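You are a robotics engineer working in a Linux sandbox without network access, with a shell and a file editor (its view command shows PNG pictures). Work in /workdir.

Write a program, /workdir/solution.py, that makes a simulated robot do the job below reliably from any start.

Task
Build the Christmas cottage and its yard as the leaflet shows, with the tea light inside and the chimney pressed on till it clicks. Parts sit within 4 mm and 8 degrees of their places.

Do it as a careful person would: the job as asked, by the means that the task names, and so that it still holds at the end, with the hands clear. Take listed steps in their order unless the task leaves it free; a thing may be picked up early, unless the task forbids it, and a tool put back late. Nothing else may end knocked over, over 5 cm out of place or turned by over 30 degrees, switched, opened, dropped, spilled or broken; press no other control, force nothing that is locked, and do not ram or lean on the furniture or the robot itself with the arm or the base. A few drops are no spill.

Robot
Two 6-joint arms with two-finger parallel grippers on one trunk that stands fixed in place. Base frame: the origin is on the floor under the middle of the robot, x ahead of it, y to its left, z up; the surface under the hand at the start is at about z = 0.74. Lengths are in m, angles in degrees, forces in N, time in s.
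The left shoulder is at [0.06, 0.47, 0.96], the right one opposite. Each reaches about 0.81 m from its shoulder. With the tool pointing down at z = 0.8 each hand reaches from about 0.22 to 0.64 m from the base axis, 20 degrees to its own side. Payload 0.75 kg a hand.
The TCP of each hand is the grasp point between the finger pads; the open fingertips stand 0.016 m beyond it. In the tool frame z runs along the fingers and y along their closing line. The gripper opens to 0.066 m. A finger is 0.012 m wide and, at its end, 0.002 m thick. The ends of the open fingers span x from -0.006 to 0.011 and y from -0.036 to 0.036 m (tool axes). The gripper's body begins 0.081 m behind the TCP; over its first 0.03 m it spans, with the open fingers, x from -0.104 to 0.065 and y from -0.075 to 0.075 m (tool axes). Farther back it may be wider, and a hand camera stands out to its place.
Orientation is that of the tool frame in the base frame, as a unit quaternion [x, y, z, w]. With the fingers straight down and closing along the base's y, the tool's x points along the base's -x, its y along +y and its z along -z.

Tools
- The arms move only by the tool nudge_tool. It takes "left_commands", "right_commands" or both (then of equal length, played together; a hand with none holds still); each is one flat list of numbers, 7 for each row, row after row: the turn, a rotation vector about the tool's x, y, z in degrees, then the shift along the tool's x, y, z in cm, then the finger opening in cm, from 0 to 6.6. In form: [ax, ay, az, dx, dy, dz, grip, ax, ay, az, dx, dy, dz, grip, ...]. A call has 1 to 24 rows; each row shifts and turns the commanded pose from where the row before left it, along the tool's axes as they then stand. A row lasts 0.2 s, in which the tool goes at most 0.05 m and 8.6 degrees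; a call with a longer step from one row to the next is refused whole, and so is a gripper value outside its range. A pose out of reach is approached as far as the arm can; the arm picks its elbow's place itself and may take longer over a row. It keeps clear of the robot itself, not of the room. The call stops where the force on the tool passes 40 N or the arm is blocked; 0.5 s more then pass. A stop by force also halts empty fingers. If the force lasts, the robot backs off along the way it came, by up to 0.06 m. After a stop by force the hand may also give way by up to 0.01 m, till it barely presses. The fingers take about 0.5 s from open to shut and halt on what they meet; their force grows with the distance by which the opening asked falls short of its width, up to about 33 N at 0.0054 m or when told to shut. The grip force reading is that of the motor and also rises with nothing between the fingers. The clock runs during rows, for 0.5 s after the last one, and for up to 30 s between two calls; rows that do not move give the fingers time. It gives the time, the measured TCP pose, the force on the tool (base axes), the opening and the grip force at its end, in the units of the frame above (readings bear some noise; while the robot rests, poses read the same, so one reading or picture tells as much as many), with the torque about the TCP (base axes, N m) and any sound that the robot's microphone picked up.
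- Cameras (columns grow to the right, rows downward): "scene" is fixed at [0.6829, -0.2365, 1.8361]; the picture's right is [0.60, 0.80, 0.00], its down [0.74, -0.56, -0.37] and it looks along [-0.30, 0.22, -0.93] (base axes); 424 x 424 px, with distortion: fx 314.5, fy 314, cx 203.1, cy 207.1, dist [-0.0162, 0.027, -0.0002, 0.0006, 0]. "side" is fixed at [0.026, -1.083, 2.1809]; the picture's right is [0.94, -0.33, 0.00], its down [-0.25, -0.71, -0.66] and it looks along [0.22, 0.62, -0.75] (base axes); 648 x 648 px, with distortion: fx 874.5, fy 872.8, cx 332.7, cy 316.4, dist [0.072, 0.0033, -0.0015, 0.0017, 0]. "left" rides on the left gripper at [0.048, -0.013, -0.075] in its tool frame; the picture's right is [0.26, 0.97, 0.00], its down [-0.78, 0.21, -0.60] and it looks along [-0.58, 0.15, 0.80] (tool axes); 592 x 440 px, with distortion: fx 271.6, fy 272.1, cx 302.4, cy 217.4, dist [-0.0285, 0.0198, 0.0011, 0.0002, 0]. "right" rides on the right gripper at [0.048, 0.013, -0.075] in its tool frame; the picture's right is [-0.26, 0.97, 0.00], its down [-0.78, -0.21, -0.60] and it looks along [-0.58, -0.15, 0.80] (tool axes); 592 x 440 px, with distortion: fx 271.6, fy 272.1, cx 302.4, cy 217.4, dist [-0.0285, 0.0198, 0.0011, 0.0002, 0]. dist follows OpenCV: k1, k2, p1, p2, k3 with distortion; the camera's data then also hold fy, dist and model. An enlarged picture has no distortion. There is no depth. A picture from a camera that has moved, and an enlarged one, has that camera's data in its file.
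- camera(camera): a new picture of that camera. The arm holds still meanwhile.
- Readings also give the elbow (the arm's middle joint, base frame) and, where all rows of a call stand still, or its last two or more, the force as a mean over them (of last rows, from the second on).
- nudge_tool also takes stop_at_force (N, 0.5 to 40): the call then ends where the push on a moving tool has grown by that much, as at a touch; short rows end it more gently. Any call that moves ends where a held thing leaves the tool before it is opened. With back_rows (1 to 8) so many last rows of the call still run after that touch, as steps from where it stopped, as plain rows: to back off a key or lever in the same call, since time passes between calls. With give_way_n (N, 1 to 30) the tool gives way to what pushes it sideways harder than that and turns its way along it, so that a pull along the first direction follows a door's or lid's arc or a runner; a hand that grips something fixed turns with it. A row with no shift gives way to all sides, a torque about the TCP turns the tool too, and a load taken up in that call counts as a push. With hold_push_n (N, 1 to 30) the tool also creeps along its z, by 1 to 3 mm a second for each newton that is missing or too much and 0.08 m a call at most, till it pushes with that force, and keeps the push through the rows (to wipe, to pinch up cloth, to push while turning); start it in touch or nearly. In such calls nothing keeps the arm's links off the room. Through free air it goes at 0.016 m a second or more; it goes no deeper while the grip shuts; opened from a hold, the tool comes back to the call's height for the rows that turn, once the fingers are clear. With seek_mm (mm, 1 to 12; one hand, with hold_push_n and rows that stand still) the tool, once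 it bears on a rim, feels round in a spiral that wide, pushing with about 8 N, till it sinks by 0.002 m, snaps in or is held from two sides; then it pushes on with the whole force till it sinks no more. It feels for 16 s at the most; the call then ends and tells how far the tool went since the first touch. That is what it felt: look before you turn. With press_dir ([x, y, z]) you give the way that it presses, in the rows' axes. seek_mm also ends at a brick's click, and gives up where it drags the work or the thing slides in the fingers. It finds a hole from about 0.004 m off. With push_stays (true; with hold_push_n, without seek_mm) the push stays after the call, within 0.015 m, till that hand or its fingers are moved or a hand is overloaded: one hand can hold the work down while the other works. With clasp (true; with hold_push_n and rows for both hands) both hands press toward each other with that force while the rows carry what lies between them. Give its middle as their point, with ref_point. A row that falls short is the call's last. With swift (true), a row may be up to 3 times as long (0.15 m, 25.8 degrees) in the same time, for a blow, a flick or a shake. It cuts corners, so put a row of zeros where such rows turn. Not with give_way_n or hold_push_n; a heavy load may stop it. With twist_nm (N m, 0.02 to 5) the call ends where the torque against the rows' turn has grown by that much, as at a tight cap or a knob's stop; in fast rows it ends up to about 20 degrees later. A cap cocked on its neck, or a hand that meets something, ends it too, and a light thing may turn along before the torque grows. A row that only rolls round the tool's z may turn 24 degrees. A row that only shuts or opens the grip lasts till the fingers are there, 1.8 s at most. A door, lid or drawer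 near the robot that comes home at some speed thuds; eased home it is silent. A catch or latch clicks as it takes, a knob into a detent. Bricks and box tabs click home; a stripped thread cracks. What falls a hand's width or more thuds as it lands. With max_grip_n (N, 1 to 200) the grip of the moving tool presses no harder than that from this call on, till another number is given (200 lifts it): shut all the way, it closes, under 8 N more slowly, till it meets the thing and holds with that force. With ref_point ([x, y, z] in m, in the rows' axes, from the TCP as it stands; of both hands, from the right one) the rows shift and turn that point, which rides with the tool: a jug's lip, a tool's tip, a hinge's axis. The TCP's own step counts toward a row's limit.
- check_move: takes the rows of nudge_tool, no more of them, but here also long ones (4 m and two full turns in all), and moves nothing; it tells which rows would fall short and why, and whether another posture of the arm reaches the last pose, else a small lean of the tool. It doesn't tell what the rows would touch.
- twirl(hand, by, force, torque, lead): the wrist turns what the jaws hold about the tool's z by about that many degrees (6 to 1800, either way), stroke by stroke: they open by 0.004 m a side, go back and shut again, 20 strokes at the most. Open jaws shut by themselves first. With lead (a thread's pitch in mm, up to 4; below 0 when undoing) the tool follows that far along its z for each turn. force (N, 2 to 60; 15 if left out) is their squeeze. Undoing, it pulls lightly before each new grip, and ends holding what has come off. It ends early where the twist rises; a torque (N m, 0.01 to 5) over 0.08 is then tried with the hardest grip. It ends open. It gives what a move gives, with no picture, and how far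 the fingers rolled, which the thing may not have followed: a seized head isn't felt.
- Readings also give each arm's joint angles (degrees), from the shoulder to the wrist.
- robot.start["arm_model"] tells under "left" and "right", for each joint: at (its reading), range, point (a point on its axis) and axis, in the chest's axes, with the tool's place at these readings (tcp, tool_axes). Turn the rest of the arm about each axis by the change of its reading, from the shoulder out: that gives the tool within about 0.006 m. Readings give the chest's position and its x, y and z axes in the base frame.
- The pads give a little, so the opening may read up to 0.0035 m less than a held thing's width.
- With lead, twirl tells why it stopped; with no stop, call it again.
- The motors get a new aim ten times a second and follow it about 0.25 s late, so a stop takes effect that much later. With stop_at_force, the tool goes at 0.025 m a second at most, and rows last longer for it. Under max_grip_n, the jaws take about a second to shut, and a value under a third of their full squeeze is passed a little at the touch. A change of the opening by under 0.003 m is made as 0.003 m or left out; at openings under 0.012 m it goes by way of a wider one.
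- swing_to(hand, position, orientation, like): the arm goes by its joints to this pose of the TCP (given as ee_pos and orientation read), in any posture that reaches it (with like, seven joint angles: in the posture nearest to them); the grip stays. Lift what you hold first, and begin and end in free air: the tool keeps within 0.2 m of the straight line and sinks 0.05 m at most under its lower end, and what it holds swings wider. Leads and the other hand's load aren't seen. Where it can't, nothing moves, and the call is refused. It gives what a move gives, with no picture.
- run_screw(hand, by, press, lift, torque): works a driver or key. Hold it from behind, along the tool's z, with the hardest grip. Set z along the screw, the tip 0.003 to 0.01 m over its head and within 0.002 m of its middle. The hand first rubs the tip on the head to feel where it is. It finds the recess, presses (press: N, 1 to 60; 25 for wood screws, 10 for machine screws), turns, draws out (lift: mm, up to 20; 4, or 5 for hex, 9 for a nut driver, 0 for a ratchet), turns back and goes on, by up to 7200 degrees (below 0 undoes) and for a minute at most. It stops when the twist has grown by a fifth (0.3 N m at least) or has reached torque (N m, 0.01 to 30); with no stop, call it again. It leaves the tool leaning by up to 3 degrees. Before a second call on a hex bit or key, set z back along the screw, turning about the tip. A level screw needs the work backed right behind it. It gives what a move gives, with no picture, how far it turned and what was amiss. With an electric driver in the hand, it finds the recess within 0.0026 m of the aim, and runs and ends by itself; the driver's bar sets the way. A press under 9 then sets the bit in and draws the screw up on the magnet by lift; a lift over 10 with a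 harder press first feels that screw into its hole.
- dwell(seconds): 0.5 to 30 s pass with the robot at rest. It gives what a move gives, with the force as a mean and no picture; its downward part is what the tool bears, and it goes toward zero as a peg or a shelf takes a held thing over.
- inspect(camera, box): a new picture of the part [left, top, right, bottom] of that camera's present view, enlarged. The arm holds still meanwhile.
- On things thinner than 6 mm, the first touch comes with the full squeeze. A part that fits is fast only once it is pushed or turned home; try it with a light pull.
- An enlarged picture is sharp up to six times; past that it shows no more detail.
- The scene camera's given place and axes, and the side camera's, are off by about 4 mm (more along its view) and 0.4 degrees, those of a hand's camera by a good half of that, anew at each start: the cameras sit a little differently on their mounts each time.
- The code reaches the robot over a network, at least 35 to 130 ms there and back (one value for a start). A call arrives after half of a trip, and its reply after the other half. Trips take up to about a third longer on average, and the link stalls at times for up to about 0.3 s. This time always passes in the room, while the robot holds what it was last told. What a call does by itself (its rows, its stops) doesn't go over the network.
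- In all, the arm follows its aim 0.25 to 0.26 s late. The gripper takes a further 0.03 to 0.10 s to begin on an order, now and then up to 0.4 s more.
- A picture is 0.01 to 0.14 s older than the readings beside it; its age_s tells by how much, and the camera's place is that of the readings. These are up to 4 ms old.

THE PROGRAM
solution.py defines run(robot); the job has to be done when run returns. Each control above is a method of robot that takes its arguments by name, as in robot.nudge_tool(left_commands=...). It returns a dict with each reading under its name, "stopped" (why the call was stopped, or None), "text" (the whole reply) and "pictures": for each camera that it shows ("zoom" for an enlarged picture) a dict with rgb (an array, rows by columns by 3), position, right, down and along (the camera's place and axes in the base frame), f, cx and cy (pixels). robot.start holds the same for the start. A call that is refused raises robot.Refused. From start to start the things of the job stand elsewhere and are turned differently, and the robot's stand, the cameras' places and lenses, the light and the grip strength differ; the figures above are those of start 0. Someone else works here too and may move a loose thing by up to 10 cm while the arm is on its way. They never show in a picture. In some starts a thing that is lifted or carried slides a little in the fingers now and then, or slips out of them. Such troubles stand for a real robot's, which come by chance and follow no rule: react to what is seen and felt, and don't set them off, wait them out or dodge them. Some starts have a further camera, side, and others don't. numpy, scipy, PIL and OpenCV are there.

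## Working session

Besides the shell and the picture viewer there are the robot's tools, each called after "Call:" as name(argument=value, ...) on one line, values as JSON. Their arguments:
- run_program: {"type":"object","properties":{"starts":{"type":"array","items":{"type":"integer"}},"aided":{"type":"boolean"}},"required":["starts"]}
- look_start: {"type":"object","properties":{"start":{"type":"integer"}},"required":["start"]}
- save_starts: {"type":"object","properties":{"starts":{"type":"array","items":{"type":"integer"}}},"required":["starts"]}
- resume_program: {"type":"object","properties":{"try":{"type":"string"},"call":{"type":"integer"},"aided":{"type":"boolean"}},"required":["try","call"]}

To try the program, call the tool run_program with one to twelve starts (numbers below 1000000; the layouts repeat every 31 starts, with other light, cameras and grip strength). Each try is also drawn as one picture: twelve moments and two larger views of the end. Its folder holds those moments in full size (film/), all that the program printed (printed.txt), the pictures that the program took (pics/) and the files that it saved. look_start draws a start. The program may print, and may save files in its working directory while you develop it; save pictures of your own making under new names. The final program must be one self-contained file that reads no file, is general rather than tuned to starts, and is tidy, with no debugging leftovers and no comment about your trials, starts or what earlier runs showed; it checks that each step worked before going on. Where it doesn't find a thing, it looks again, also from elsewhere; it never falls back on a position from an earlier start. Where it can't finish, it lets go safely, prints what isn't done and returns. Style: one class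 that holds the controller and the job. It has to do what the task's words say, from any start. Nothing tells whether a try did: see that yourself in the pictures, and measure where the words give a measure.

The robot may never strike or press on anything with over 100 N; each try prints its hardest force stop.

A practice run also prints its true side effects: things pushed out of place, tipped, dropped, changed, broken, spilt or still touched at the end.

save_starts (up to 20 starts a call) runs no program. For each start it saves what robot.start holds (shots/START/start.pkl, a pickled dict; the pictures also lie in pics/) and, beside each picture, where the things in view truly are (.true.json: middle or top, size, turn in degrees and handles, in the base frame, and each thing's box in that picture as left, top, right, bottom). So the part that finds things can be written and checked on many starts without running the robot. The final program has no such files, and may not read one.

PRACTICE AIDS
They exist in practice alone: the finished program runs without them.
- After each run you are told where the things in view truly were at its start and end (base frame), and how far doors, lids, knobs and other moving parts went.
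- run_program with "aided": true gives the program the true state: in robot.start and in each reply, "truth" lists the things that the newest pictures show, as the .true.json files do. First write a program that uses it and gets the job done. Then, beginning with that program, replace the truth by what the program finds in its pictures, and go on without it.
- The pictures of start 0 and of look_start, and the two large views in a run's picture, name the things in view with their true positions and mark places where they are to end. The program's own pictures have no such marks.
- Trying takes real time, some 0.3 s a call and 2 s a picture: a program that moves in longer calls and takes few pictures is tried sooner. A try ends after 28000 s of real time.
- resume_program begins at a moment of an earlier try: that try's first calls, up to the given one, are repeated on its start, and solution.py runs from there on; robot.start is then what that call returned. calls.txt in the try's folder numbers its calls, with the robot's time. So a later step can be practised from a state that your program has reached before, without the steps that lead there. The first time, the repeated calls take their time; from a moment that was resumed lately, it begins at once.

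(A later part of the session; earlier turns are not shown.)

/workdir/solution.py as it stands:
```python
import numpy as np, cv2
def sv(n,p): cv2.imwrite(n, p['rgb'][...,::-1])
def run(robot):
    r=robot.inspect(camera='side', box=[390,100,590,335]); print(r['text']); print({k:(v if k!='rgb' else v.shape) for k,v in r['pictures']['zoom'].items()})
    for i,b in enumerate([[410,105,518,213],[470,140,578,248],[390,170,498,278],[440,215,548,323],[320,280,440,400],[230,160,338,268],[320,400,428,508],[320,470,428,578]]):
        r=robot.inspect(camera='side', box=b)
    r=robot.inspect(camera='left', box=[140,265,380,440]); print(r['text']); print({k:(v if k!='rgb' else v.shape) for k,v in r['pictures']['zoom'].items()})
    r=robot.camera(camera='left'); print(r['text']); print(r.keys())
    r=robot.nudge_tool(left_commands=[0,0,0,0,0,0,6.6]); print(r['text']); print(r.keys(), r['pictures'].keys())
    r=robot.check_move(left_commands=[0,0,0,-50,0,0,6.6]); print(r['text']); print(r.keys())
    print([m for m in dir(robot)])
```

View /workdir/v/leaf.png

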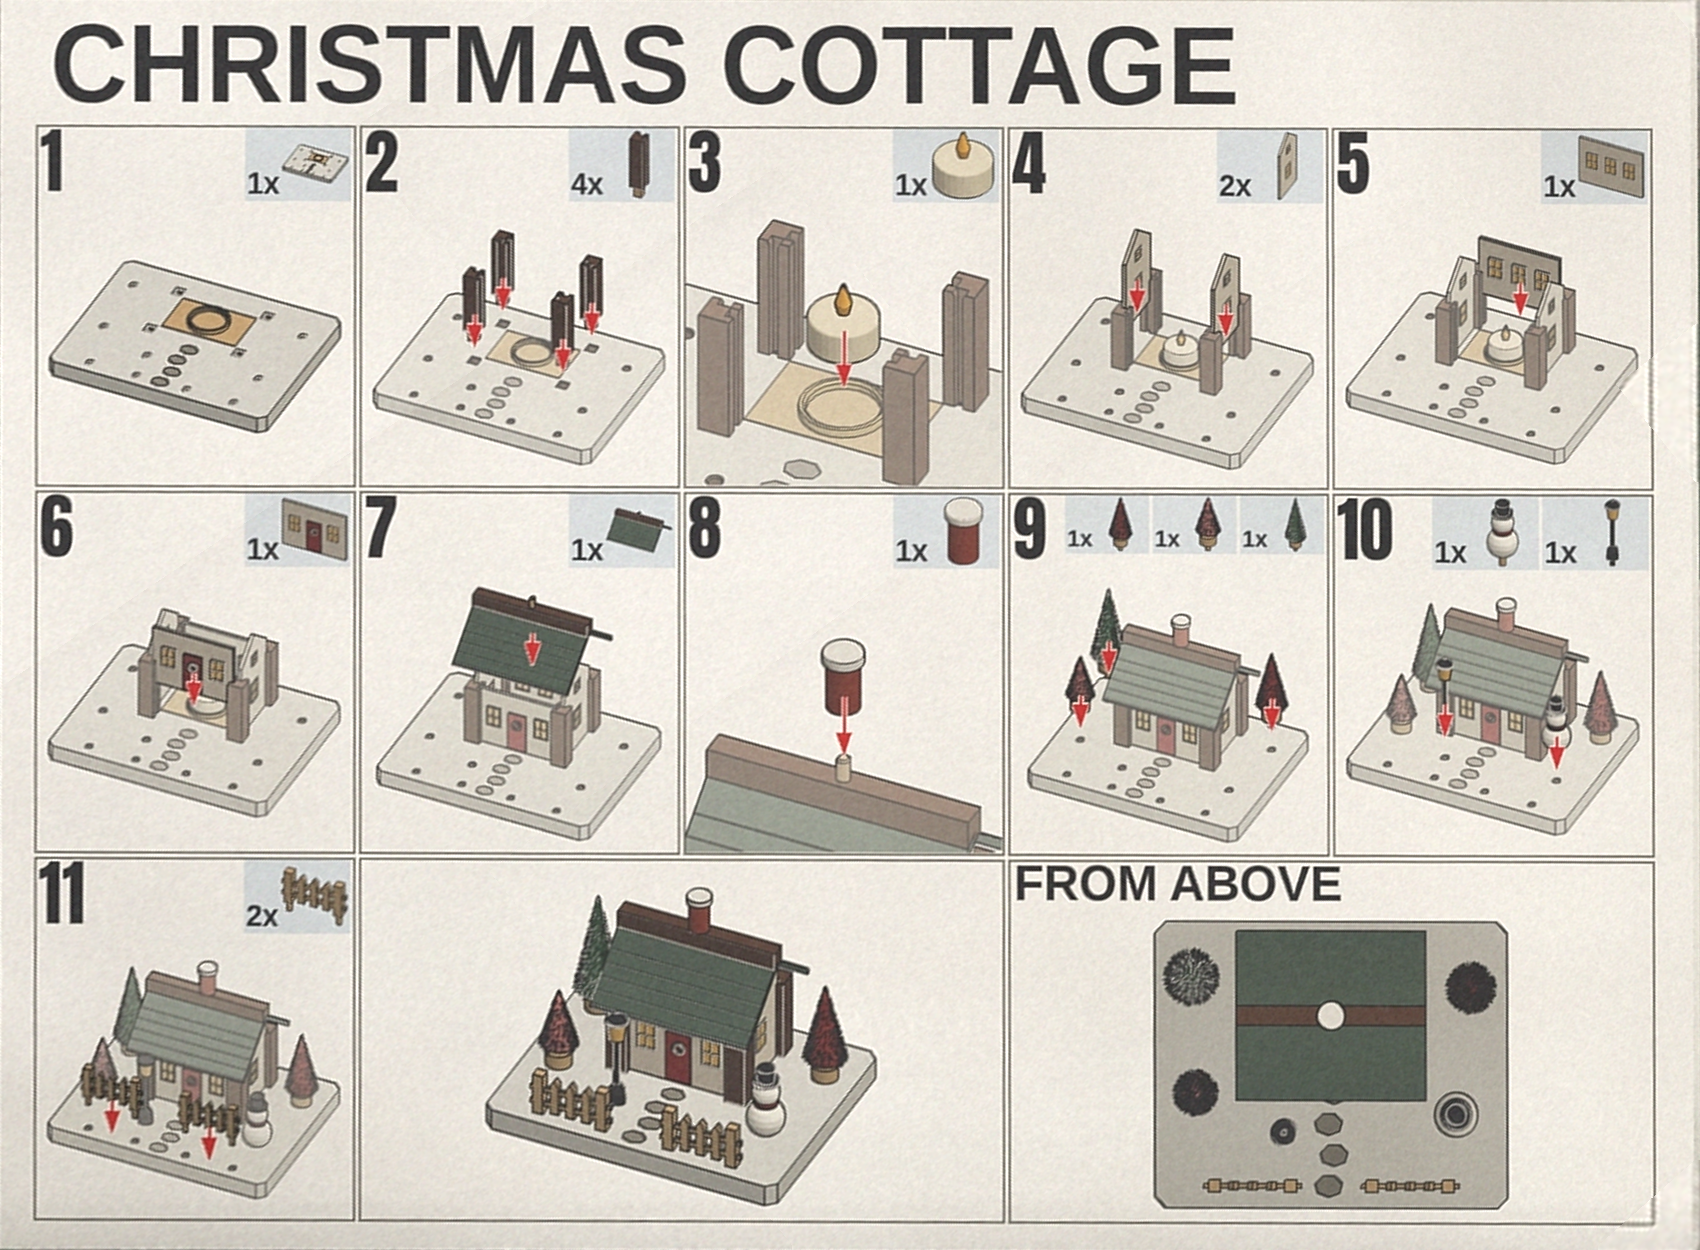

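```bash
cd /workdir
cat > dev/kin.py <<'E'
import numpy as np, cv2, time, pickle
from scipy.spatial.transform import Rotation as Rot
def rx(a): c,s=np.cos(a),np.sin(a); return np.array([[1,0,0],[0,c,-s],[0,s,c]])
def ry(a): c,s=np.cos(a),np.sin(a); return np.array([[c,0,s],[0,1,0],[-s,0,c]])
def rz(a): c,s=np.cos(a),np.sin(a); return np.array([[c,-s,0],[s,c,0],[0,0,1]])
def pose(R=None,p=(0,0,0)):
    T=np.eye(4); T[:3,3]=p
    if R is not None: T[:3,:3]=R
    return T
def inv(T): return pose(T[:3,:3].T,-T[:3,:3].T@T[:3,3])
def rotvec(R): return Rot.from_matrix(R).as_rotvec()
def rotmat(v): return cv2.Rodrigues(np.asarray(v,float))[0]
SIDE={'left':1,'right':-1}
def fk(hand,q):
    s=SIDE[hand]
    R=rz(-s*q[0]); p=np.array([0.06,0.47*s,0.96])
    R=R@ry(q[1]); p=p+R@[0.05955,0,0.3]
    R=R@ry(q[2]); p=p+R@[0,0,0.3]
    R=R@rz(s*q[3])@ry(q[4])@rz(-s*q[5]); p=p+R@[0,0,0.1997]
    return pose(R,p)
def read_pose(r,h): return pose(Rot.from_quat(r[h+'_orientation']).as_matrix(),r[h+'_ee_pos'])
def read_q(r,h): return np.radians(np.delete(r[h+'_joint angles'],2))
DOWN=np.diag([-1.,1,-1])
def rows_between(A,B,grip,step=0.04,ang=7.5,n=None):
    d=B[:3,3]-A[:3,3]; w=rotvec(A[:3,:3].T@B[:3,:3])
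    n=n or max(1,int(np.ceil(max(np.linalg.norm(d)/step,np.degrees(np.linalg.norm(w))/ang))))
    out=[]
    for i in range(n):
        R=A[:3,:3]@rotmat(w*i/n)
        out.append([*np.degrees(w/n),*(100*R.T@d/n),grip*100])
    return out
E
python3 -c "
import sys; sys.path.insert(0,'dev')
from kin import *
np.set_printoptions(precision=4,suppress=True)
for s in (0,1,11):
  st=pickle.load(open(f'shots/{s}/start.pkl','rb'))
  for h in SIDE:
    m=st['arm_model'][h]
    q=np.radians(np.delete(m['at'],2))
    T=fk(h,q); print(h,m['at'],T[:3,3]-st[h+'_ee_pos'],np.degrees(rotvec(T[:3,:3].T@np.array(m['tool_axes']).T)))
    p=st['pictures'][h]; C=pose(np.array([p['right'],p['down'],p['along']]).T,p['position']); print((inv(T)@C)[:3])
"
cat > dev/exp1.py <<'E'
def run(robot):
    import os
    print(os.getcwd(), os.path.exists('/workdir/dev/kin.py'), os.cpu_count())
    np.set_printoptions(precision=2,suppress=True,linewidth=200)
    h='left'; r=robot.start
    cmd=read_pose(r,h); log=[]
    def go(T,extra=0,**k):
        nonlocal cmd,r
        rows=rows_between(cmd,T,0.066)+[[0]*6+[6.6]]*extra
        t=time.time()
        r=robot.nudge_tool(**{h+'_commands':[float(x) for w in rows for x in w]},**k); cmd=T
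        M=read_pose(r,h); log.append((T,{k:v for k,v in r.items() if k not in('truth','pictures')}))
        print('cmd',T[:3,3]*1000,'err',(M[:3,3]-T[:3,3])*1000,np.degrees(rotvec(M[:3,:3]@T[:3,:3].T)),'q',np.degrees(read_q(r,h)),'F',r[h+'_ft_force'],r['stopped'],r['time_s'],round(time.time()-t,2),list(r['pictures']))
    P=np.array([0.42,0.10,0.90])
    go(pose(DOWN,P))
    for i in range(3): go(cmd)
    for ax in range(3):
        for sg in (1,-1):
            for i in range(8):
                T=cmd.copy(); T[ax,3]+=sg*0.001; go(T)
    for ax in range(3):
        for sg in (1,-1):
            T=cmd.copy(); T[ax,3]+=sg*0.03; go(T)
    for ax in range(3):
        for sg in (1,1,-1,-1):
            T=cmd.copy(); T[:3,:3]=rotmat(np.eye(3)[ax]*sg*np.radians(2))@T[:3,:3]; go(T)
    t=time.time(); robot.camera(camera='left'); print(time.time()-t)
    t=time.time(); robot.inspect(camera='left',box=[100,100,300,250]); print(time.time()-t)
    pickle.dump(log,open('log1.pkl','wb'))
E
cat dev/kin.py dev/exp1.py > solution.py
```

```text
left [49.84, 4.83, 0.0, 82.89, 0.03, 92.97, 49.77] [0.     0.0002 0.0001] [ 0.0366  0.0018 -0.0427]
[[ 0.2566 -0.7749 -0.5775  0.0485]
 [ 0.9664  0.2063  0.1527 -0.0128]
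 [ 0.0009 -0.5974  0.8019 -0.0741]]
right [52.93, 21.89, 0.0, 64.17, 0.0, 94.77, 52.8] [-0.  0.  0.] [ 0.0029 -0.0453  0.0357]
[[-0.2568 -0.7744 -0.5784  0.048 ]
 [ 0.9665 -0.206  -0.1532  0.0125]
 [-0.0004 -0.5983  0.8013 -0.0758]]
left [29.31, 6.5, 0.0, 93.27, -0.01, 80.96, 29.21] [-0.0003 -0.0001  0.    ] [-0.0212 -0.0571 -0.0442]
[[ 0.2574 -0.7747 -0.5776  0.0486]
 [ 0.9663  0.206   0.1544 -0.0126]
 [-0.0006 -0.5979  0.8016 -0.074 ]]
right [52.49, 19.67, 0.0, 71.82, 0.01, 89.36, 52.76] [-0.     -0.0002  0.0002] [-0.0114 -0.0264  0.0483]
[[-0.256  -0.7755 -0.5772  0.0482]
 [ 0.9667 -0.2058 -0.1521  0.0126]
 [-0.0007 -0.597   0.8023 -0.076 ]]
left [29.86, -2.57, 0.0, 108.1, -0.03, 75.06, 29.75] [-0.0001 -0.0001  0.0001] [-0.0526 -0.0736 -0.028 ]
[[ 0.2573 -0.7748 -0.5775  0.0486]
 [ 0.9664  0.2062  0.1539 -0.0125]
 [-0.0001 -0.5978  0.8018 -0.0738]]
right [-29.73, 4.15, 0.0, 101.78, 0.03, 76.29, -29.69] [-0.0001 -0.0002  0.0001] [-0.0578 -0.072   0.0578]
[[-0.2565 -0.7749 -0.5776  0.048 ]
 [ 0.9666 -0.2063 -0.1524  0.0125]
 [-0.0011 -0.5975  0.8019 -0.0759]]
```

Call:
run_program(starts=[0])

```text
start 0: the program ran to its end; ended at 54 s after 72 calls; force stops 0; side effects: none; picture: runs/003_start0/film.png
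truly, at the start (base frame, m): snowy yard base middle [0.517, 0.042, 0.752], turned 83.0 degrees; grooved corner post middle [0.345, 0.439, 0.785], turned -78.0 degrees; grooved corner post middle [0.359, 0.375, 0.785], turned -78.0 degrees; grooved corner post middle [0.372, 0.31, 0.785], turned -78.0 degrees; grooved corner post middle [0.386, 0.246, 0.785], turned -78.0 degrees; door wall middle [0.411, 0.417, 0.793], turned -78.0 degrees; window wall middle [0.438, 0.29, 0.793], turned -78.0 degrees; gable wall middle [0.466, 0.449, 0.812], turned -78.0 degrees; gable wall middle [0.539, 0.465, 0.812], turned -78.0 degrees; battery tea light middle [0.337, -0.191, 0.776], turned 23.0 degrees; cottage roof middle [0.572, 0.305, 0.794], turned 96.0 degrees; picket fence middle [0.353, -0.359, 0.77], turned -94.0 degrees; picket fence middle [0.408, -0.362, 0.77], turned -94.0 degrees; green brush tree middle [0.564, -0.208, 0.804], turned -94.0 degrees; pink brush tree middle [0.621, -0.221, 0.78], turned 84.0 degrees; red brush tree middle [0.328, -0.433, 0.788], turned 95.0 degrees
truly, at the end (base frame, m): snowy yard base middle [0.517, 0.042, 0.752], turned 83.0 degrees; grooved corner post middle [0.345, 0.439, 0.785], turned -78.0 degrees; grooved corner post middle [0.359, 0.375, 0.785], turned -78.0 degrees; grooved corner post middle [0.372, 0.31, 0.785], turned -78.0 degrees; grooved corner post middle [0.386, 0.246, 0.785], turned -78.0 degrees; door wall middle [0.411, 0.417, 0.793], turned -78.0 degrees; window wall middle [0.438, 0.29, 0.793], turned -78.0 degrees; gable wall middle [0.466, 0.449, 0.812], turned -78.0 degrees; gable wall middle [0.539, 0.465, 0.812], turned -78.0 degrees; battery tea light middle [0.337, -0.191, 0.776], turned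 23.0 degrees; cottage roof middle [0.572, 0.305, 0.794], turned 96.0 degrees; picket fence middle [0.353, -0.359, 0.77], turned -94.0 degrees; picket fence middle [0.408, -0.362, 0.77], turned -94.0 degrees; green brush tree middle [0.564, -0.208, 0.804], turned -94.0 degrees; pink brush tree middle [0.621, -0.221, 0.78], turned 84.0 degrees; red brush tree middle [0.328, -0.433, 0.788], turned 95.0 degrees
 F [4.2, -4.6, 1.9] None 39.9 0.34 []
cmd [450. 100. 900.] err [-2.9 -1.   2.3] [-0.23  0.23  0.  ] q [43.7 40.5 58.6  0.3 80.9 43.6] F [-7.5, 7.5, -0.8] None 40.7 0.35 []
cmd [420. 100. 900.] err [  1.7   0.4 -14.8] [ 1.26  1.6  -0.11] q [45.5 38.5 65.5  0.3 78.1 45.3] F [8.1, -7.9, -0.4] None 41.4 0.38 []
cmd [420. 130. 900.] err [ -0.5  -2.8 -12.4] [1.15 1.49 0.  ] q [43.5 33.9 73.3  0.3 74.8 43.4] F [7.7, -6.9, -0.2] None 42.2 0.39 []
cmd [420. 100. 900.] err [-1.3  0.8  2.5] [-0.23  0.11 -0.11] q [45.7 35.4 67.6  0.3 77.  45.4] F [-6.9, 6.6, -1.8] None 43.0 0.53 []
cmd [420. 100. 930.] err [ -2.    0.9 -12.3] [ 0.69  1.03 -0.11] q [45.7 35.6 64.3  0.3 81.3 45.5] F [-3.4, 3.1, -2.8] None 43.8 0.36 []
cmd [420. 100. 900.] err [ 2.2 -3.2  7.7] [-0.57 -0.23 -0.11] q [45.8 36.  65.6  0.3 78.  45.5] F [1.4, -1.0, 2.5] None 44.5 0.35 []
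cmd [420. 100. 900.] err [1.2 0.2 2.4] [-0.51  0.   -0.11] q [46.1 36.8 65.2 -1.  79.1 46.1] F [-7.0, 8.0, -1.5] None 45.3 0.41 []
cmd [420. 100. 900.] err [0.2 0.7 2.5] [-0.45  0.24 -0.22] q [46.6 37.8 63.4 -2.3 81.5 46.7] F [-6.2, 7.3, -1.4] None 46.1 0.41 []
cmd [420. 100. 900.] err [-0.8 -1.3 -2.7] [ 0.52  0.46 -0.22] q [46.5 37.8 64.5 -1.3 79.9 46.5] F [4.3, -4.9, 1.6] None 46.8 0.39 []
cmd [420. 100. 900.] err [ -1.8  -0.7 -13.5] [ 1.37  1.15 -0.11] q [46.  37.8 66.5 -0.2 77.4 45.9] F [4.6, -6.0, -1.2] None 47.8 0.46 []
cmd [420. 100. 900.] err [ -2.2   1.3 -11.2] [ 0.91  0.52 -0.13] q [45.4 37.8 66.1  1.2 78.6 45. ] F [-3.2, 1.9, -2.6] None 48.5 0.51 []
cmd [420. 100. 900.] err [-1.4  0.3  0.9] [ 0.11 -0.1  -0.12] q [44.8 37.9 63.7  2.7 81.3 44.2] F [-7.1, 6.9, -1.3] None 49.2 0.37 []
cmd [420. 100. 900.] err [ 0.4 -0.2 -3.9] [ 0.11  0.86 -0.12] q [45.  37.8 64.7  2.  79.7 44.4] F [4.5, -4.8, 1.8] None 50.0 0.36 []
cmd [420. 100. 900.] err [  0.    1.5 -13. ] [ 1.15  1.37 -0.11] q [45.6 37.8 66.5  0.2 77.6 45.3] F [7.4, -7.3, -0.2] None 50.8 0.37 []
cmd [420. 100. 900.] err [ -0.3   2.  -16.2] [ 1.12  1.28 -0.17] q [45.6 37.8 67.1  0.1 76.9 47.4] F [8.6, -7.9, -0.5] None 51.6 0.35 []
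cmd [420. 100. 900.] err [ -0.8   2.2 -16.1] [ 1.21  1.42 -0.22] q [45.6 37.8 67.1  0.2 77.  49.3] F [2.0, -1.3, -2.0] None 52.3 0.36 []
cmd [420. 100. 900.] err [ -0.8   2.2 -16.1] [1.23 1.51 0.41] q [45.6 37.8 67.1  0.2 77.  48. ] F [6.1, -5.7, -1.0] None 53.2 0.39 []
cmd [420. 100. 900.] err [ -0.8   2.2 -16.1] [1.26 1.37 0.46] q [45.6 37.8 67.1  0.2 77.  46. ] F [5.6, -5.1, -0.5] None 54.0 0.53 []
0.6670346260070801
0.4070737361907959
```

```bash
cd /workdir; ls runs runs/*3_start0; cat runs/*3_start0/printed.txt
```

```text
runs:
002_start0
003_start0

runs/003_start0:
calls.txt
film
film.png
log1.pkl
pics
printed.txt
solution.py
/workdir/runs/003_start0 True 2
cmd [420. 100. 900.] err [-0.6  2.7  1.1] [ 0.23  0.46 -0.11] q [45.6 35.7 67.4  0.2 77.4 45.4] F [-5.7, 6.4, -0.8] None 1.8 0.91 []
cmd [420. 100. 900.] err [0.1 2.1 0.5] [ 0.23  0.46 -0.11] q [45.6 35.9 67.1  0.2 77.4 45.4] F [-6.1, 7.5, -0.7] None 2.5 0.35 []
cmd [420. 100. 900.] err [0.1 2.1 0.5] [ 0.23  0.46 -0.11] q [45.6 35.9 67.1  0.2 77.4 45.4] F [-6.8, 5.5, -0.2] None 3.3 0.38 []
cmd [420. 100. 900.] err [0.1 2.1 0.5] [ 0.23  0.46 -0.11] q [45.6 35.9 67.1  0.2 77.4 45.4] F [-6.8, 6.1, -0.8] None 4.0 0.37 []
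cmd [421. 100. 900.] err [-0.6  1.8  0.6] [ 0.11  0.34 -0.11] q [45.5 36.  67.   0.2 77.4 45.4] F [-5.8, 6.6, -0.5] None 4.8 0.36 []
cmd [422. 100. 900.] err [-1.5  1.8  0.6] [ 0.11  0.34 -0.11] q [45.5 36.  67.   0.2 77.4 45.4] F [-6.6, 6.4, -1.4] None 5.5 0.37 []
cmd [423. 100. 900.] err [-1.7  0.7  1.6] [ 0.    0.23 -0.11] q [45.5 36.1 66.7  0.2 77.4 45.4] F [-7.0, 6.4, 0.2] None 6.3 0.51 []
cmd [424. 100. 900.] err [-1.4  0.4  1.7] [-0.11  0.23 -0.11] q [45.4 36.2 66.4  0.2 77.4 45.3] F [-6.2, 7.2, -1.7] None 7.0 0.38 []
cmd [425. 100. 900.] err [-1.6 -0.3  1.6] [-0.23  0.11 -0.11] q [45.4 36.4 66.1  0.2 77.5 45.3] F [-7.8, 7.5, -1.9] None 7.8 0.4 []
cmd [426. 100. 900.] err [-1.2 -0.5  2.5] [-0.23  0.11 -0.11] q [45.4 36.6 65.5  0.2 77.8 45.2] F [-7.5, 6.9, -2.1] None 8.5 0.37 []
cmd [427. 100. 900.] err [-1.7 -0.2  2.2] [-0.23  0.11 -0.11] q [45.3 36.7 65.5  0.2 77.9 45.1] F [-7.6, 6.9, -1.8] None 9.3 0.35 []
cmd [428. 100. 900.] err [-1.7 -0.4  1.8] [-0.11  0.23 -0.11] q [45.2 36.9 65.2  0.3 78.  45.1] F [-4.8, 4.8, 0.6] None 10.0 0.34 []
cmd [427. 100. 900.] err [-0.7 -0.4  1.8] [-0.11  0.23 -0.11] q [45.2 36.9 65.2  0.3 78.  45.1] F [-2.6, 3.1, 0.4] None 10.8 0.38 []
cmd [426. 100. 900.] err [ 0.3 -0.3  1.8] [-0.11  0.23 -0.11] q [45.2 36.9 65.2  0.3 78.  45.1] F [0.5, -0.5, 1.8] None 11.5 0.51 []
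cmd [425. 100. 900.] err [ 1.1 -0.1  1.5] [-0.11  0.23 -0.11] q [45.2 36.9 65.3  0.3 78.  45.1] F [2.0, -3.0, 1.7] None 12.2 0.35 []
cmd [424. 100. 900.] err [1.7 0.2 1.1] [ 0.    0.34 -0.11] q [45.2 36.9 65.4  0.3 78.  45.1] F [3.5, -3.7, 1.9] None 13.0 0.37 []
cmd [423. 100. 900.] err [1.9 0.3 0. ] [ 0.    0.34 -0.11] q [45.3 36.9 65.6  0.3 77.8 45.1] F [3.9, -3.8, 2.7] None 13.7 0.38 []
cmd [422. 100. 900.] err [ 2.8  0.3 -1. ] [ 0.11  0.34 -0.11] q [45.3 36.9 65.8  0.3 77.7 45.1] F [3.2, -4.6, 1.5] None 14.5 0.39 []
cmd [421. 100. 900.] err [ 1.9 -0.2 -2. ] [ 0.23  0.46 -0.11] q [45.5 36.9 66.   0.3 77.6 45.2] F [5.1, -4.4, 0.3] None 15.2 0.35 []
cmd [420. 100. 900.] err [ 1.8  0.5 -3.9] [ 0.34  0.57 -0.11] q [45.5 36.9 66.3  0.3 77.5 45.3] F [5.8, -4.8, 1.4] None 16.0 0.34 []
cmd [420. 101. 900.] err [ 1.5 -0.3 -4.3] [ 0.34  0.57 -0.11] q [45.5 36.9 66.4  0.3 77.4 45.3] F [4.9, -5.0, 1.4] None 16.7 0.49 []
cmd [420. 102. 900.] err [ 0.3 -0.4 -6.7] [ 0.57  0.92 -0.11] q [45.6 36.8 66.9  0.3 77.3 45.3] F [6.1, -6.5, 1.6] None 17.4 0.37 []
cmd [420. 103. 900.] err [-0.4 -0.7 -8.4] [ 0.69  1.03 -0.11] q [45.6 36.8 67.2  0.3 77.1 45.3] F [6.8, -7.2, 0.7] None 18.2 0.36 []
cmd [420. 104. 900.] err [ -0.9  -0.7 -10.1] [ 0.92  1.15 -0.11] q [45.5 36.8 67.6  0.3 77.  45.3] F [6.3, -7.3, 0.3] None 18.9 0.36 []
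cmd [420. 105. 900.] err [ -1.2  -0.2 -11.9] [ 1.03  1.26 -0.11] q [45.4 36.8 68.   0.3 76.8 45.2] F [6.7, -7.5, 0.4] None 19.8 0.38 []
cmd [420. 106. 900.] err [ -1.2  -1.  -12.2] [ 1.03  1.26 -0.11] q [45.4 36.8 68.   0.3 76.8 45.2] F [7.6, -7.3, 1.5] None 20.5 0.35 []
cmd [420. 107. 900.] err [ -1.3   0.3 -14.2] [ 1.26  1.49 -0.11] q [45.2 36.8 68.4  0.3 76.6 45.1] F [7.0, -8.4, -0.4] None 21.3 0.37 []
cmd [420. 108. 900.] err [ -1.1  -0.1 -15.2] [1.26 1.49 0.  ] q [45.2 36.8 68.6  0.3 76.5 45. ] F [7.7, -8.2, -0.6] None 22.0 0.51 []
cmd [420. 107. 900.] err [ -1.1   0.9 -15.2] [1.26 1.49 0.  ] q [45.2 36.8 68.6  0.3 76.5 45. ] F [4.3, -4.7, -1.9] None 22.8 0.36 []
cmd [420. 106. 900.] err [ -1.1   1.9 -15.2] [1.26 1.49 0.  ] q [45.2 36.8 68.6  0.3 76.5 45. ] F [3.7, -2.9, -2.1] None 23.5 0.35 []
cmd [420. 105. 900.] err [ -1.1   2.9 -15.2] [1.26 1.49 0.  ] q [45.2 36.8 68.6  0.3 76.5 45. ] F [-0.4, 1.3, -3.2] None 24.2 0.35 []
cmd [420. 104. 900.] err [ -1.2   1.9 -13.2] [ 1.15  1.37 -0.11] q [45.3 36.8 68.2  0.3 76.8 45.1] F [-2.4, 3.5, -3.2] None 25.0 0.35 []
cmd [420. 103. 900.] err [ -1.2   2.8 -13.1] [ 1.15  1.37 -0.11] q [45.3 36.8 68.2  0.3 76.8 45.1] F [-2.6, 2.6, -3.4] None 25.8 0.33 []
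cmd [420. 102. 900.] err [ -1.4   3.2 -12.7] [ 1.15  1.26 -0.11] q [45.4 36.8 68.1  0.3 76.8 45.2] F [-2.0, 3.2, -3.1] None 26.5 0.32 []
cmd [420. 101. 900.] err [-1.1  2.  -9.7] [ 0.8   1.15 -0.11] q [45.5 36.8 67.5  0.3 77.  45.3] F [-3.8, 5.0, -3.1] None 27.2 0.47 []
cmd [420. 100. 900.] err [-0.5  2.4 -8.3] [ 0.69  0.92 -0.11] q [45.6 36.9 67.2  0.3 77.1 45.3] F [-3.9, 3.3, -2.0] None 28.0 0.36 []
cmd [420. 100. 901.] err [-0.3  1.3 -8.5] [ 0.57  0.92 -0.11] q [45.6 36.8 67.1  0.3 77.2 45.4] F [-1.9, 0.9, -1.1] None 28.7 0.34 []
cmd [420. 100. 902.] err [-0.3  1.3 -9.5] [ 0.57  0.92 -0.11] q [45.6 36.8 67.1  0.3 77.2 45.4] F [-1.0, 1.0, -1.3] None 29.5 0.33 []
cmd [420. 100. 903.] err [ -0.7   2.2 -10.2] [ 0.8   1.03 -0.11] q [45.6 36.9 67.   0.3 77.5 45.4] F [-3.7, 3.4, -2.8] None 30.2 0.33 []
cmd [420. 100. 904.] err [ -1.    2.1 -10.6] [ 0.8   1.03 -0.11] q [45.6 36.9 66.9  0.3 77.6 45.4] F [-2.7, 3.3, -3.0] None 31.0 0.36 []
cmd [420. 100. 905.] err [ -1.2   2.4 -11.5] [ 0.92  1.15 -0.11] q [45.6 36.9 66.9  0.3 77.8 45.4] F [-3.0, 2.0, -3.1] None 31.7 0.35 []
cmd [420. 100. 906.] err [ -1.2   2.4 -12.5] [ 0.92  1.15 -0.11] q [45.6 36.9 66.9  0.3 77.8 45.4] F [-2.2, 2.0, -2.2] None 32.5 0.48 []
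cmd [420. 100. 907.] err [ -1.5   2.8 -13.2] [ 1.15  1.26 -0.11] q [45.6 36.9 66.8  0.3 78.1 45.4] F [-2.5, 2.9, -3.6] None 33.2 0.33 []
cmd [420. 100. 908.] err [ -1.1   2.4 -12.4] [ 1.03  1.26 -0.11] q [45.6 36.9 66.5  0.3 78.3 45.4] F [-2.8, 4.0, -3.3] None 34.0 0.33 []
cmd [420. 100. 907.] err [ -0.9   2.3 -11. ] [ 1.03  1.26 -0.11] q [45.6 36.9 66.4  0.3 78.4 45.4] F [-1.0, 0.4, -2.3] None 34.7 0.33 []
cmd [420. 100. 906.] err [ -1.    2.3 -10. ] [ 1.03  1.26 -0.11] q [45.6 36.9 66.4  0.3 78.4 45.4] F [-0.2, -0.3, -1.7] None 35.5 0.35 []
cmd [420. 100. 905.] err [-1.   2.3 -9. ] [ 1.03  1.26 -0.11] q [45.6 36.9 66.4  0.3 78.4 45.4] F [1.1, -1.3, -0.8] None 36.2 0.34 []
cmd [420. 100. 904.] err [-0.3  1.3 -8.1] [ 0.8   1.15 -0.11] q [45.6 36.8 66.4  0.3 78.1 45.4] F [2.6, -2.3, -0.3] None 37.0 0.36 []
cmd [420. 100. 903.] err [ 0.1  0.9 -7.1] [ 0.69  1.03 -0.11] q [45.6 36.8 66.4  0.3 77.9 45.4] F [4.1, -3.5, 0.6] None 37.7 0.48 []
cmd [420. 100. 902.] err [ 0.4  0.9 -5.9] [ 0.57  0.92 -0.11] q [45.6 36.8 66.4  0.3 77.9 45.4] F [2.2, -2.0, 0.2] None 38.4 0.36 []
cmd [420. 100. 901.] err [ 0.7  0.6 -4.9] [ 0.46  0.8  -0.11] q [45.6 36.8 66.4  0.3 77.7 45.4] F [1.8, -1.9, 0.5] None 39.2 0.36 []
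cmd [420. 100. 900.] err [ 1.3 -0.2 -3.9] [ 0.34  0.57 -0.11] q [45.6 36.8 66.4  0.3 77.5 45.4] F [4.2, -4.6, 1.9] None 39.9 0.34 []
cmd [450. 100. 900.] err [-2.9 -1.   2.3] [-0.23  0.23  0.  ] q [43.7 40.5 58.6  0.3 80.9 43.6] F [-7.5, 7.5, -0.8] None 40.7 0.35 []
cmd [420. 100. 900.] err [  1.7   0.4 -14.8] [ 1.26  1.6  -0.11] q [45.5 38.5 65.5  0.3 78.1 45.3] F [8.1, -7.9, -0.4] None 41.4 0.38 []
cmd [420. 130. 900.] err [ -0.5  -2.8 -12.4] [1.15 1.49 0.  ] q [43.5 33.9 73.3  0.3 74.8 43.4] F [7.7, -6.9, -0.2] None 42.2 0.39 []
cmd [420. 100. 900.] err [-1.3  0.8  2.5] [-0.23  0.11 -0.11] q [45.7 35.4 67.6  0.3 77.  45.4] F [-6.9, 6.6, -1.8] None 43.0 0.53 []
cmd [420. 100. 930.] err [ -2.    0.9 -12.3] [ 0.69  1.03 -0.11] q [45.7 35.6 64.3  0.3 81.3 45.5] F [-3.4, 3.1, -2.8] None 43.8 0.36 []
cmd [420. 100. 900.] err [ 2.2 -3.2  7.7] [-0.57 -0.23 -0.11] q [45.8 36.  65.6  0.3 78.  45.5] F [1.4, -1.0, 2.5] None 44.5 0.35 []
cmd [420. 100. 900.] err [1.2 0.2 2.4] [-0.51  0.   -0.11] q [46.1 36.8 65.2 -1.  79.1 46.1] F [-7.0, 8.0, -1.5] None 45.3 0.41 []
cmd [420. 100. 900.] err [0.2 0.7 2.5] [-0.45  0.24 -0.22] q [46.6 37.8 63.4 -2.3 81.5 46.7] F [-6.2, 7.3, -1.4] None 46.1 0.41 []
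cmd [420. 100. 900.] err [-0.8 -1.3 -2.7] [ 0.52  0.46 -0.22] q [46.5 37.8 64.5 -1.3 79.9 46.5] F [4.3, -4.9, 1.6] None 46.8 0.39 []
cmd [420. 100. 900.] err [ -1.8  -0.7 -13.5] [ 1.37  1.15 -0.11] q [46.  37.8 66.5 -0.2 77.4 45.9] F [4.6, -6.0, -1.2] None 47.8 0.46 []
cmd [420. 100. 900.] err [ -2.2   1.3 -11.2] [ 0.91  0.52 -0.13] q [45.4 37.8 66.1  1.2 78.6 45. ] F [-3.2, 1.9, -2.6] None 48.5 0.51 []
cmd [420. 100. 900.] err [-1.4  0.3  0.9] [ 0.11 -0.1  -0.12] q [44.8 37.9 63.7  2.7 81.3 44.2] F [-7.1, 6.9, -1.3] None 49.2 0.37 []
cmd [420. 100. 900.] err [ 0.4 -0.2 -3.9] [ 0.11  0.86 -0.12] q [45.  37.8 64.7  2.  79.7 44.4] F [4.5, -4.8, 1.8] None 50.0 0.36 []
cmd [420. 100. 900.] err [  0.    1.5 -13. ] [ 1.15  1.37 -0.11] q [45.6 37.8 66.5  0.2 77.6 45.3] F [7.4, -7.3, -0.2] None 50.8 0.37 []
cmd [420. 100. 900.] err [ -0.3   2.  -16.2] [ 1.12  1.28 -0.17] q [45.6 37.8 67.1  0.1 76.9 47.4] F [8.6, -7.9, -0.5] None 51.6 0.35 []
cmd [420. 100. 900.] err [ -0.8   2.2 -16.1] [ 1.21  1.42 -0.22] q [45.6 37.8 67.1  0.2 77.  49.3] F [2.0, -1.3, -2.0] None 52.3 0.36 []
cmd [420. 100. 900.] err [ -0.8   2.2 -16.1] [1.23 1.51 0.41] q [45.6 37.8 67.1  0.2 77.  48. ] F [6.1, -5.7, -1.0] None 53.2 0.39 []
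cmd [420. 100. 900.] err [ -0.8   2.2 -16.1] [1.26 1.37 0.46] q [45.6 37.8 67.1  0.2 77.  46. ] F [5.6, -5.1, -0.5] None 54.0 0.53 []
0.6670346260070801
0.4070737361907959
```

```bash
cd /workdir; cat >> dev/kin.py <<'E'
L1=np.hypot(0.05955,0.3); A1=np.arctan2(0.05955,0.3); L2=0.3; L3=0.1997
def ik(hand,T,near=None):
    s=SIDE[hand]
    w=T[:3,3]-L3*T[:3,2]-[0.06,0.47*s,0.96]
    r=np.hypot(w[0],w[1]); d=np.linalg.norm(w)
    c=(d*d-L1*L1-L2*L2)/(2*L1*L2)
    if abs(c)>1: return None
    e=np.arccos(c)
    q0=-s*np.arctan2(w[1],w[0]); q1=np.arctan2(r,w[2])-np.arctan2(L2*np.sin(e),L1+L2*np.cos(e))-A1; q2=e+A1
    M=(rz(-s*q0)@ry(q1+q2)).T@T[:3,:3]
    q4=np.arccos(np.clip(M[2,2],-1,1)); q3=s*np.arctan2(M[1,2],M[0,2]); q5=-s*np.arctan2(M[2,1],-M[2,0])
    return np.array([q0,q1,q2,q3,q4,q5])
E
cat > dev/an1.py <<'E'
import sys; sys.path.insert(0,'dev')
from kin import *
np.set_printoptions(precision=2,suppress=True,linewidth=200)
L=pickle.load(open('runs/003_start0/log1.pkl','rb'))
prev=None
for i,(T,r) in enumerate(L):
    qc=np.degrees(ik('left',T)); q=np.degrees(ik('left',read_pose(r,'left')))
    q=np.degrees(read_q(r,'left'))
    if prev is not None and (i%2==0 or i>50): print(i,'dcmd',qc-prev,'q-qc',q-qc)
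    prev=qc
E
python3 dev/an1.py
```

```text
2 dcmd [0. 0. 0. 0. 0. 0.] q-qc [-0.18  0.   -0.18  0.2   0.58 -0.38]
4 dcmd [-0.08  0.15 -0.27  0.    0.12 -0.08] q-qc [-0.21 -0.05 -0.01  0.2   0.46 -0.31]
6 dcmd [-0.08  0.16 -0.28  0.    0.12 -0.08] q-qc [-0.05 -0.26  0.24  0.2   0.22 -0.15]
8 dcmd [-0.08  0.16 -0.28  0.    0.12 -0.08] q-qc [ 0.01 -0.27  0.19  0.2   0.08 -0.09]
10 dcmd [-0.08  0.16 -0.28  0.    0.12 -0.08] q-qc [ 0.07 -0.29  0.15  0.2   0.24 -0.13]
12 dcmd [ 0.08 -0.16  0.28  0.   -0.12  0.08] q-qc [-0.03 -0.09 -0.15  0.3   0.34 -0.13]
14 dcmd [ 0.08 -0.16  0.28  0.   -0.12  0.08] q-qc [-0.19  0.23 -0.61  0.3   0.58 -0.29]
16 dcmd [ 0.08 -0.16  0.28  0.   -0.12  0.08] q-qc [-0.25  0.54 -0.86  0.3   0.62 -0.45]
18 dcmd [ 0.08 -0.15  0.27  0.   -0.12  0.08] q-qc [-0.21  0.85 -1.01  0.3   0.66 -0.51]
20 dcmd [-0.08 -0.16  0.28  0.   -0.12 -0.08] q-qc [-0.21  1.16 -1.16  0.3   0.7  -0.41]
22 dcmd [-0.08 -0.16  0.27  0.   -0.12 -0.08] q-qc [ 0.05  1.37 -0.91  0.3   0.64 -0.25]
24 dcmd [-0.08 -0.15  0.27  0.   -0.12 -0.08] q-qc [ 0.    1.68 -0.66  0.3   0.57 -0.2 ]
26 dcmd [-0.08 -0.15  0.27  0.   -0.12 -0.08] q-qc [-0.04  1.99 -0.79  0.3   0.61 -0.14]
28 dcmd [ 0.08  0.15 -0.27  0.    0.11  0.08] q-qc [-0.04  1.99 -0.59  0.3   0.51 -0.24]
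30 dcmd [ 0.08  0.15 -0.27  0.    0.12  0.08] q-qc [-0.2   1.68 -0.06  0.3   0.27 -0.4 ]
32 dcmd [ 0.08  0.15 -0.27  0.    0.12  0.08] q-qc [-0.25  1.37  0.09  0.3   0.34 -0.45]
34 dcmd [ 0.08  0.16 -0.28  0.    0.12  0.08] q-qc [-0.21  1.06 -0.06  0.3   0.3  -0.41]
36 dcmd [ 0.   -0.05 -0.11  0.    0.16  0.  ] q-qc [-0.18  0.95 -0.08  0.3   0.22 -0.38]
38 dcmd [ 0.   -0.05 -0.11  0.    0.16  0.  ] q-qc [-0.18  1.15  0.04  0.3   0.21 -0.38]
40 dcmd [ 0.   -0.05 -0.11  0.    0.16  0.  ] q-qc [-0.18  1.25  0.15  0.3   0.19 -0.38]
42 dcmd [ 0.   -0.05 -0.11  0.    0.16  0.  ] q-qc [-0.18  1.35  0.27  0.3   0.18 -0.38]
44 dcmd [ 0.    0.05  0.11  0.   -0.16 -0.  ] q-qc [-0.18  1.35 -0.13  0.3   0.48 -0.38]
46 dcmd [ 0.    0.05  0.11  0.   -0.16  0.  ] q-qc [-0.18  1.25 -0.35  0.3   0.79 -0.38]
48 dcmd [ 0.    0.05  0.11  0.   -0.16  0.  ] q-qc [-0.18  1.05 -0.56  0.3   0.61 -0.38]
50 dcmd [ 0.    0.05  0.11  0.   -0.16  0.  ] q-qc [-0.18  0.95 -0.78  0.3   0.72 -0.38]
51 dcmd [ 0.    0.05  0.11  0.   -0.16  0.  ] q-qc [-0.18  0.9  -0.88  0.3   0.68 -0.38]
52 dcmd [-2.29  5.01 -8.98  0.    3.97 -2.29] q-qc [ 0.21 -0.41  0.29  0.3   0.11  0.11]
53 dcmd [ 2.29 -5.01  8.98  0.   -3.97  2.29] q-qc [-0.28  2.6  -1.78  0.3   1.28 -0.48]
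54 dcmd [-2.42 -4.41  7.69  0.   -3.28 -2.42] q-qc [ 0.14  2.41 -1.68  0.3   1.26  0.04]
55 dcmd [ 2.42  4.41 -7.69  0.    3.28  2.42] q-qc [-0.08 -0.5   0.32  0.3   0.18 -0.38]
56 dcmd [ 0.   -1.29 -3.57  0.    4.86  0.  ] q-qc [-0.08  0.99  0.59  0.3  -0.38 -0.28]
57 dcmd [ 0.    1.29  3.57  0.   -4.86  0.  ] q-qc [ 0.02  0.1  -1.68  0.3   1.18 -0.28]
58 dcmd [ 0.53  1.12 -1.97  1.41  2.3   0.82] q-qc [-0.22 -0.22 -0.11 -2.41 -0.01 -0.5 ]
59 dcmd [ 0.52  1.18 -2.03  1.36  2.33  0.72] q-qc [-0.24 -0.4   0.12 -5.07  0.05 -0.62]
60 dcmd [-0.52 -1.18  2.03 -1.36 -2.33 -0.72] q-qc [ 0.18  0.78 -0.81 -2.71  0.79 -0.1 ]
61 dcmd [-0.53 -1.12  1.97 -1.41 -2.3  -0.82] q-qc [ 0.22  1.9  -0.78 -0.2   0.58  0.12]
62 dcmd [-0.55  1.09 -1.92 -1.45  2.23 -0.84] q-qc [ 0.16  0.81  0.73  2.65 -0.45  0.06]
63 dcmd [-0.54  1.15 -1.97 -1.4   2.27 -0.75] q-qc [ 0.1  -0.24  0.31  5.54 -0.02  0.  ]
64 dcmd [ 0.54 -1.15  1.97  1.4  -2.27  0.75] q-qc [-0.24  0.81 -0.67  3.45  0.65 -0.54]
65 dcmd [ 0.55 -1.09  1.92  1.45 -2.23  0.84] q-qc [-0.18  1.9  -0.78  0.2   0.78 -0.48]
66 dcmd [ 0.  0.  0. -0.  0.  2.] q-qc [-0.18  1.9  -0.18  0.1   0.08 -0.38]
67 dcmd [ 0.  0.  0. -0.  0.  2.] q-qc [-0.18  1.9  -0.18  0.2   0.18 -0.48]
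68 dcmd [ 0.  0.  0.  0.  0. -2.] q-qc [-0.18  1.9  -0.18  0.2   0.18  0.22]
69 dcmd [ 0.  0.  0.  0.  0. -2.] q-qc [-0.18  1.9  -0.18  0.2   0.18  0.22]
```

```bash
cd /workdir; sed -i 's/R=R@rz(s\*q\[3\])@ry/R=R@rz(-s*q[3])@ry/; s/q3=s\*np.arctan2(M\[1,2\]/q3=-s*np.arctan2(M[1,2]/' dev/kin.py
cat >> dev/kin.py <<'E'
class Arm:
    def __init__(s,robot,h):
        s.robot=robot; s.h=h; s.r=robot.start; s.cmd=read_pose(s.r,h); s.grip=0.066; s.log=[]
    def go(s,T,extra=0,n=None,step=0.04,**k):
        rows=rows_between(s.cmd,T,s.grip,n=n,step=step)+[[0]*6+[s.grip*100]]*extra
        for i in range(0,len(rows),24):
            s.r=s.robot.nudge_tool(**{s.h+'_commands':[float(x) for w in rows[i:i+24] for x in w]},**k)
        s.cmd=T; s.rec()
        return s.r
    def rec(s): s.log.append((s.cmd.copy(),{k:v for k,v in s.r.items() if k not in('pictures',)}))
    def dwell(s,t): s.r=s.robot.dwell(seconds=t); s.rec()
    def T(s): return read_pose(s.r,s.h)
E
cat > dev/exp2.py <<'E'
def run(robot):
    a=Arm(robot,'left')
    a.go(pose(DOWN,[0.42,0.10,0.92])); a.dwell(1)
    q=ik('left',a.cmd)
    for j in range(6):
        for d in [4,0.3,0.3,0.3,0.3,-0.3,-0.3,-0.3,-0.3,-0.3,-0.3,-0.3,-0.3,-4,-0.3,-0.3,0.6,0.6,0.6,0.6,0.6,0.6,1.2]:
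            q[j]+=np.radians(d); a.go(fk('left',q))
            if abs(d)>1: a.dwell(0.5); a.dwell(2)
    pickle.dump(a.log,open('log.pkl','wb'))
E
cat dev/kin.py dev/exp2.py > solution.py
```

```text
(no output)
```

Call:
run_program(starts=[0], aided=true)

```text
start 0: the program ran to its end; ended at 172 s after 176 calls; force stops 0; side effects: none; picture: runs/004_start0/film.png
truly, at the start (base frame, m): snowy yard base middle [0.517, 0.042, 0.752], turned 83.0 degrees; grooved corner post middle [0.345, 0.439, 0.785], turned -78.0 degrees; grooved corner post middle [0.359, 0.375, 0.785], turned -78.0 degrees; grooved corner post middle [0.372, 0.31, 0.785], turned -78.0 degrees; grooved corner post middle [0.386, 0.246, 0.785], turned -78.0 degrees; door wall middle [0.411, 0.417, 0.793], turned -78.0 degrees; window wall middle [0.438, 0.29, 0.793], turned -78.0 degrees; gable wall middle [0.466, 0.449, 0.812], turned -78.0 degrees; gable wall middle [0.539, 0.465, 0.812], turned -78.0 degrees; battery tea light middle [0.337, -0.191, 0.776], turned 23.0 degrees; cottage roof middle [0.572, 0.305, 0.794], turned 96.0 degrees; picket fence middle [0.353, -0.359, 0.77], turned -94.0 degrees; picket fence middle [0.408, -0.362, 0.77], turned -94.0 degrees; green brush tree middle [0.564, -0.208, 0.804], turned -94.0 degrees; pink brush tree middle [0.621, -0.221, 0.78], turned 84.0 degrees; red brush tree middle [0.328, -0.433, 0.788], turned 95.0 degrees
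truly, at the end (base frame, m): snowy yard base middle [0.517, 0.042, 0.752], turned 83.0 degrees; grooved corner post middle [0.345, 0.439, 0.785], turned -78.0 degrees; grooved corner post middle [0.359, 0.375, 0.785], turned -78.0 degrees; grooved corner post middle [0.372, 0.31, 0.785], turned -78.0 degrees; grooved corner post middle [0.386, 0.246, 0.785], turned -78.0 degrees; door wall middle [0.411, 0.417, 0.793], turned -78.0 degrees; window wall middle [0.438, 0.29, 0.793], turned -78.0 degrees; gable wall middle [0.466, 0.449, 0.812], turned -78.0 degrees; gable wall middle [0.539, 0.465, 0.812], turned -78.0 degrees; battery tea light middle [0.337, -0.191, 0.776], turned 23.0 degrees; cottage roof middle [0.572, 0.305, 0.794], turned 96.0 degrees; picket fence middle [0.353, -0.359, 0.77], turned -94.0 degrees; picket fence middle [0.408, -0.362, 0.77], turned -94.0 degrees; green brush tree middle [0.564, -0.208, 0.804], turned -94.0 degrees; pink brush tree middle [0.621, -0.221, 0.78], turned 84.0 degrees; red brush tree middle [0.328, -0.433, 0.788], turned 95.0 degrees
```

```bash
cd /workdir; cat > dev/plot.py <<'E'
import numpy as np, cv2
COL=[(200,0,0),(0,150,0),(0,0,220),(0,150,200),(180,0,180),(120,120,0),(0,0,0)]
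def plot(series,W=1400,H=260,title='',x=None,dots=True):
    im=np.full((H,W,3),255,np.uint8)
    ys=np.concatenate([np.asarray(s,float) for s in series]); lo,hi=np.nanmin(ys),np.nanmax(ys); hi+=1e-9
    st=10**np.floor(np.log10((hi-lo)/2)); st=st*2 if (hi-lo)/st>10 else st
    Y=lambda v:int(H-12-(v-lo)/(hi-lo)*(H-24))
    for v in np.arange(np.ceil(lo/st)*st,hi,st):
        cv2.line(im,(40,Y(v)),(W,Y(v)),(215,215,215) if abs(v)>1e-9 else (120,120,120)); cv2.putText(im,'%.3g'%(v if abs(v)>1e-9 else 0),(0,Y(v)+4),0,0.4,(0,0,0))
    for k,s in enumerate(series):
        xs=np.arange(len(s)) if x is None else np.asarray(x)
        X=45+(xs-xs.min())/(xs.max()-xs.min()+1e-9)*(W-55)
        P=[(int(a),Y(b)) for a,b in zip(X,s) if np.isfinite(b)]
        if x is None: cv2.polylines(im,[np.int32(P)],False,COL[k%7],1,cv2.LINE_AA)
        if dots:
            for p in P: cv2.circle(im,p,2,COL[k%7],-1)
    cv2.putText(im,title,(50,14),0,0.5,(0,0,0))
    return im
E
cat > dev/an2.py <<'E'
import sys; sys.path.insert(0,'dev')
from kin import *
from plot import *
L=pickle.load(open(sys.argv[1],'rb'))
qc=np.degrees([ik('left',T) for T,r in L]); q=np.degrees([read_q(r,'left') for T,r in L])
cv2.imwrite('v/a.png',np.vstack([plot([qc[:,j]-qc[0,j],q[:,j]-qc[0,j],q[:,j]-qc[:,j]],H=190,title=f'J{j+1} cmd(blue) read(green) diff(red)') for j in range(6)]))
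E
python3 dev/an2.py runs/004_start0/log.pkl
```

```text
(no output)
```

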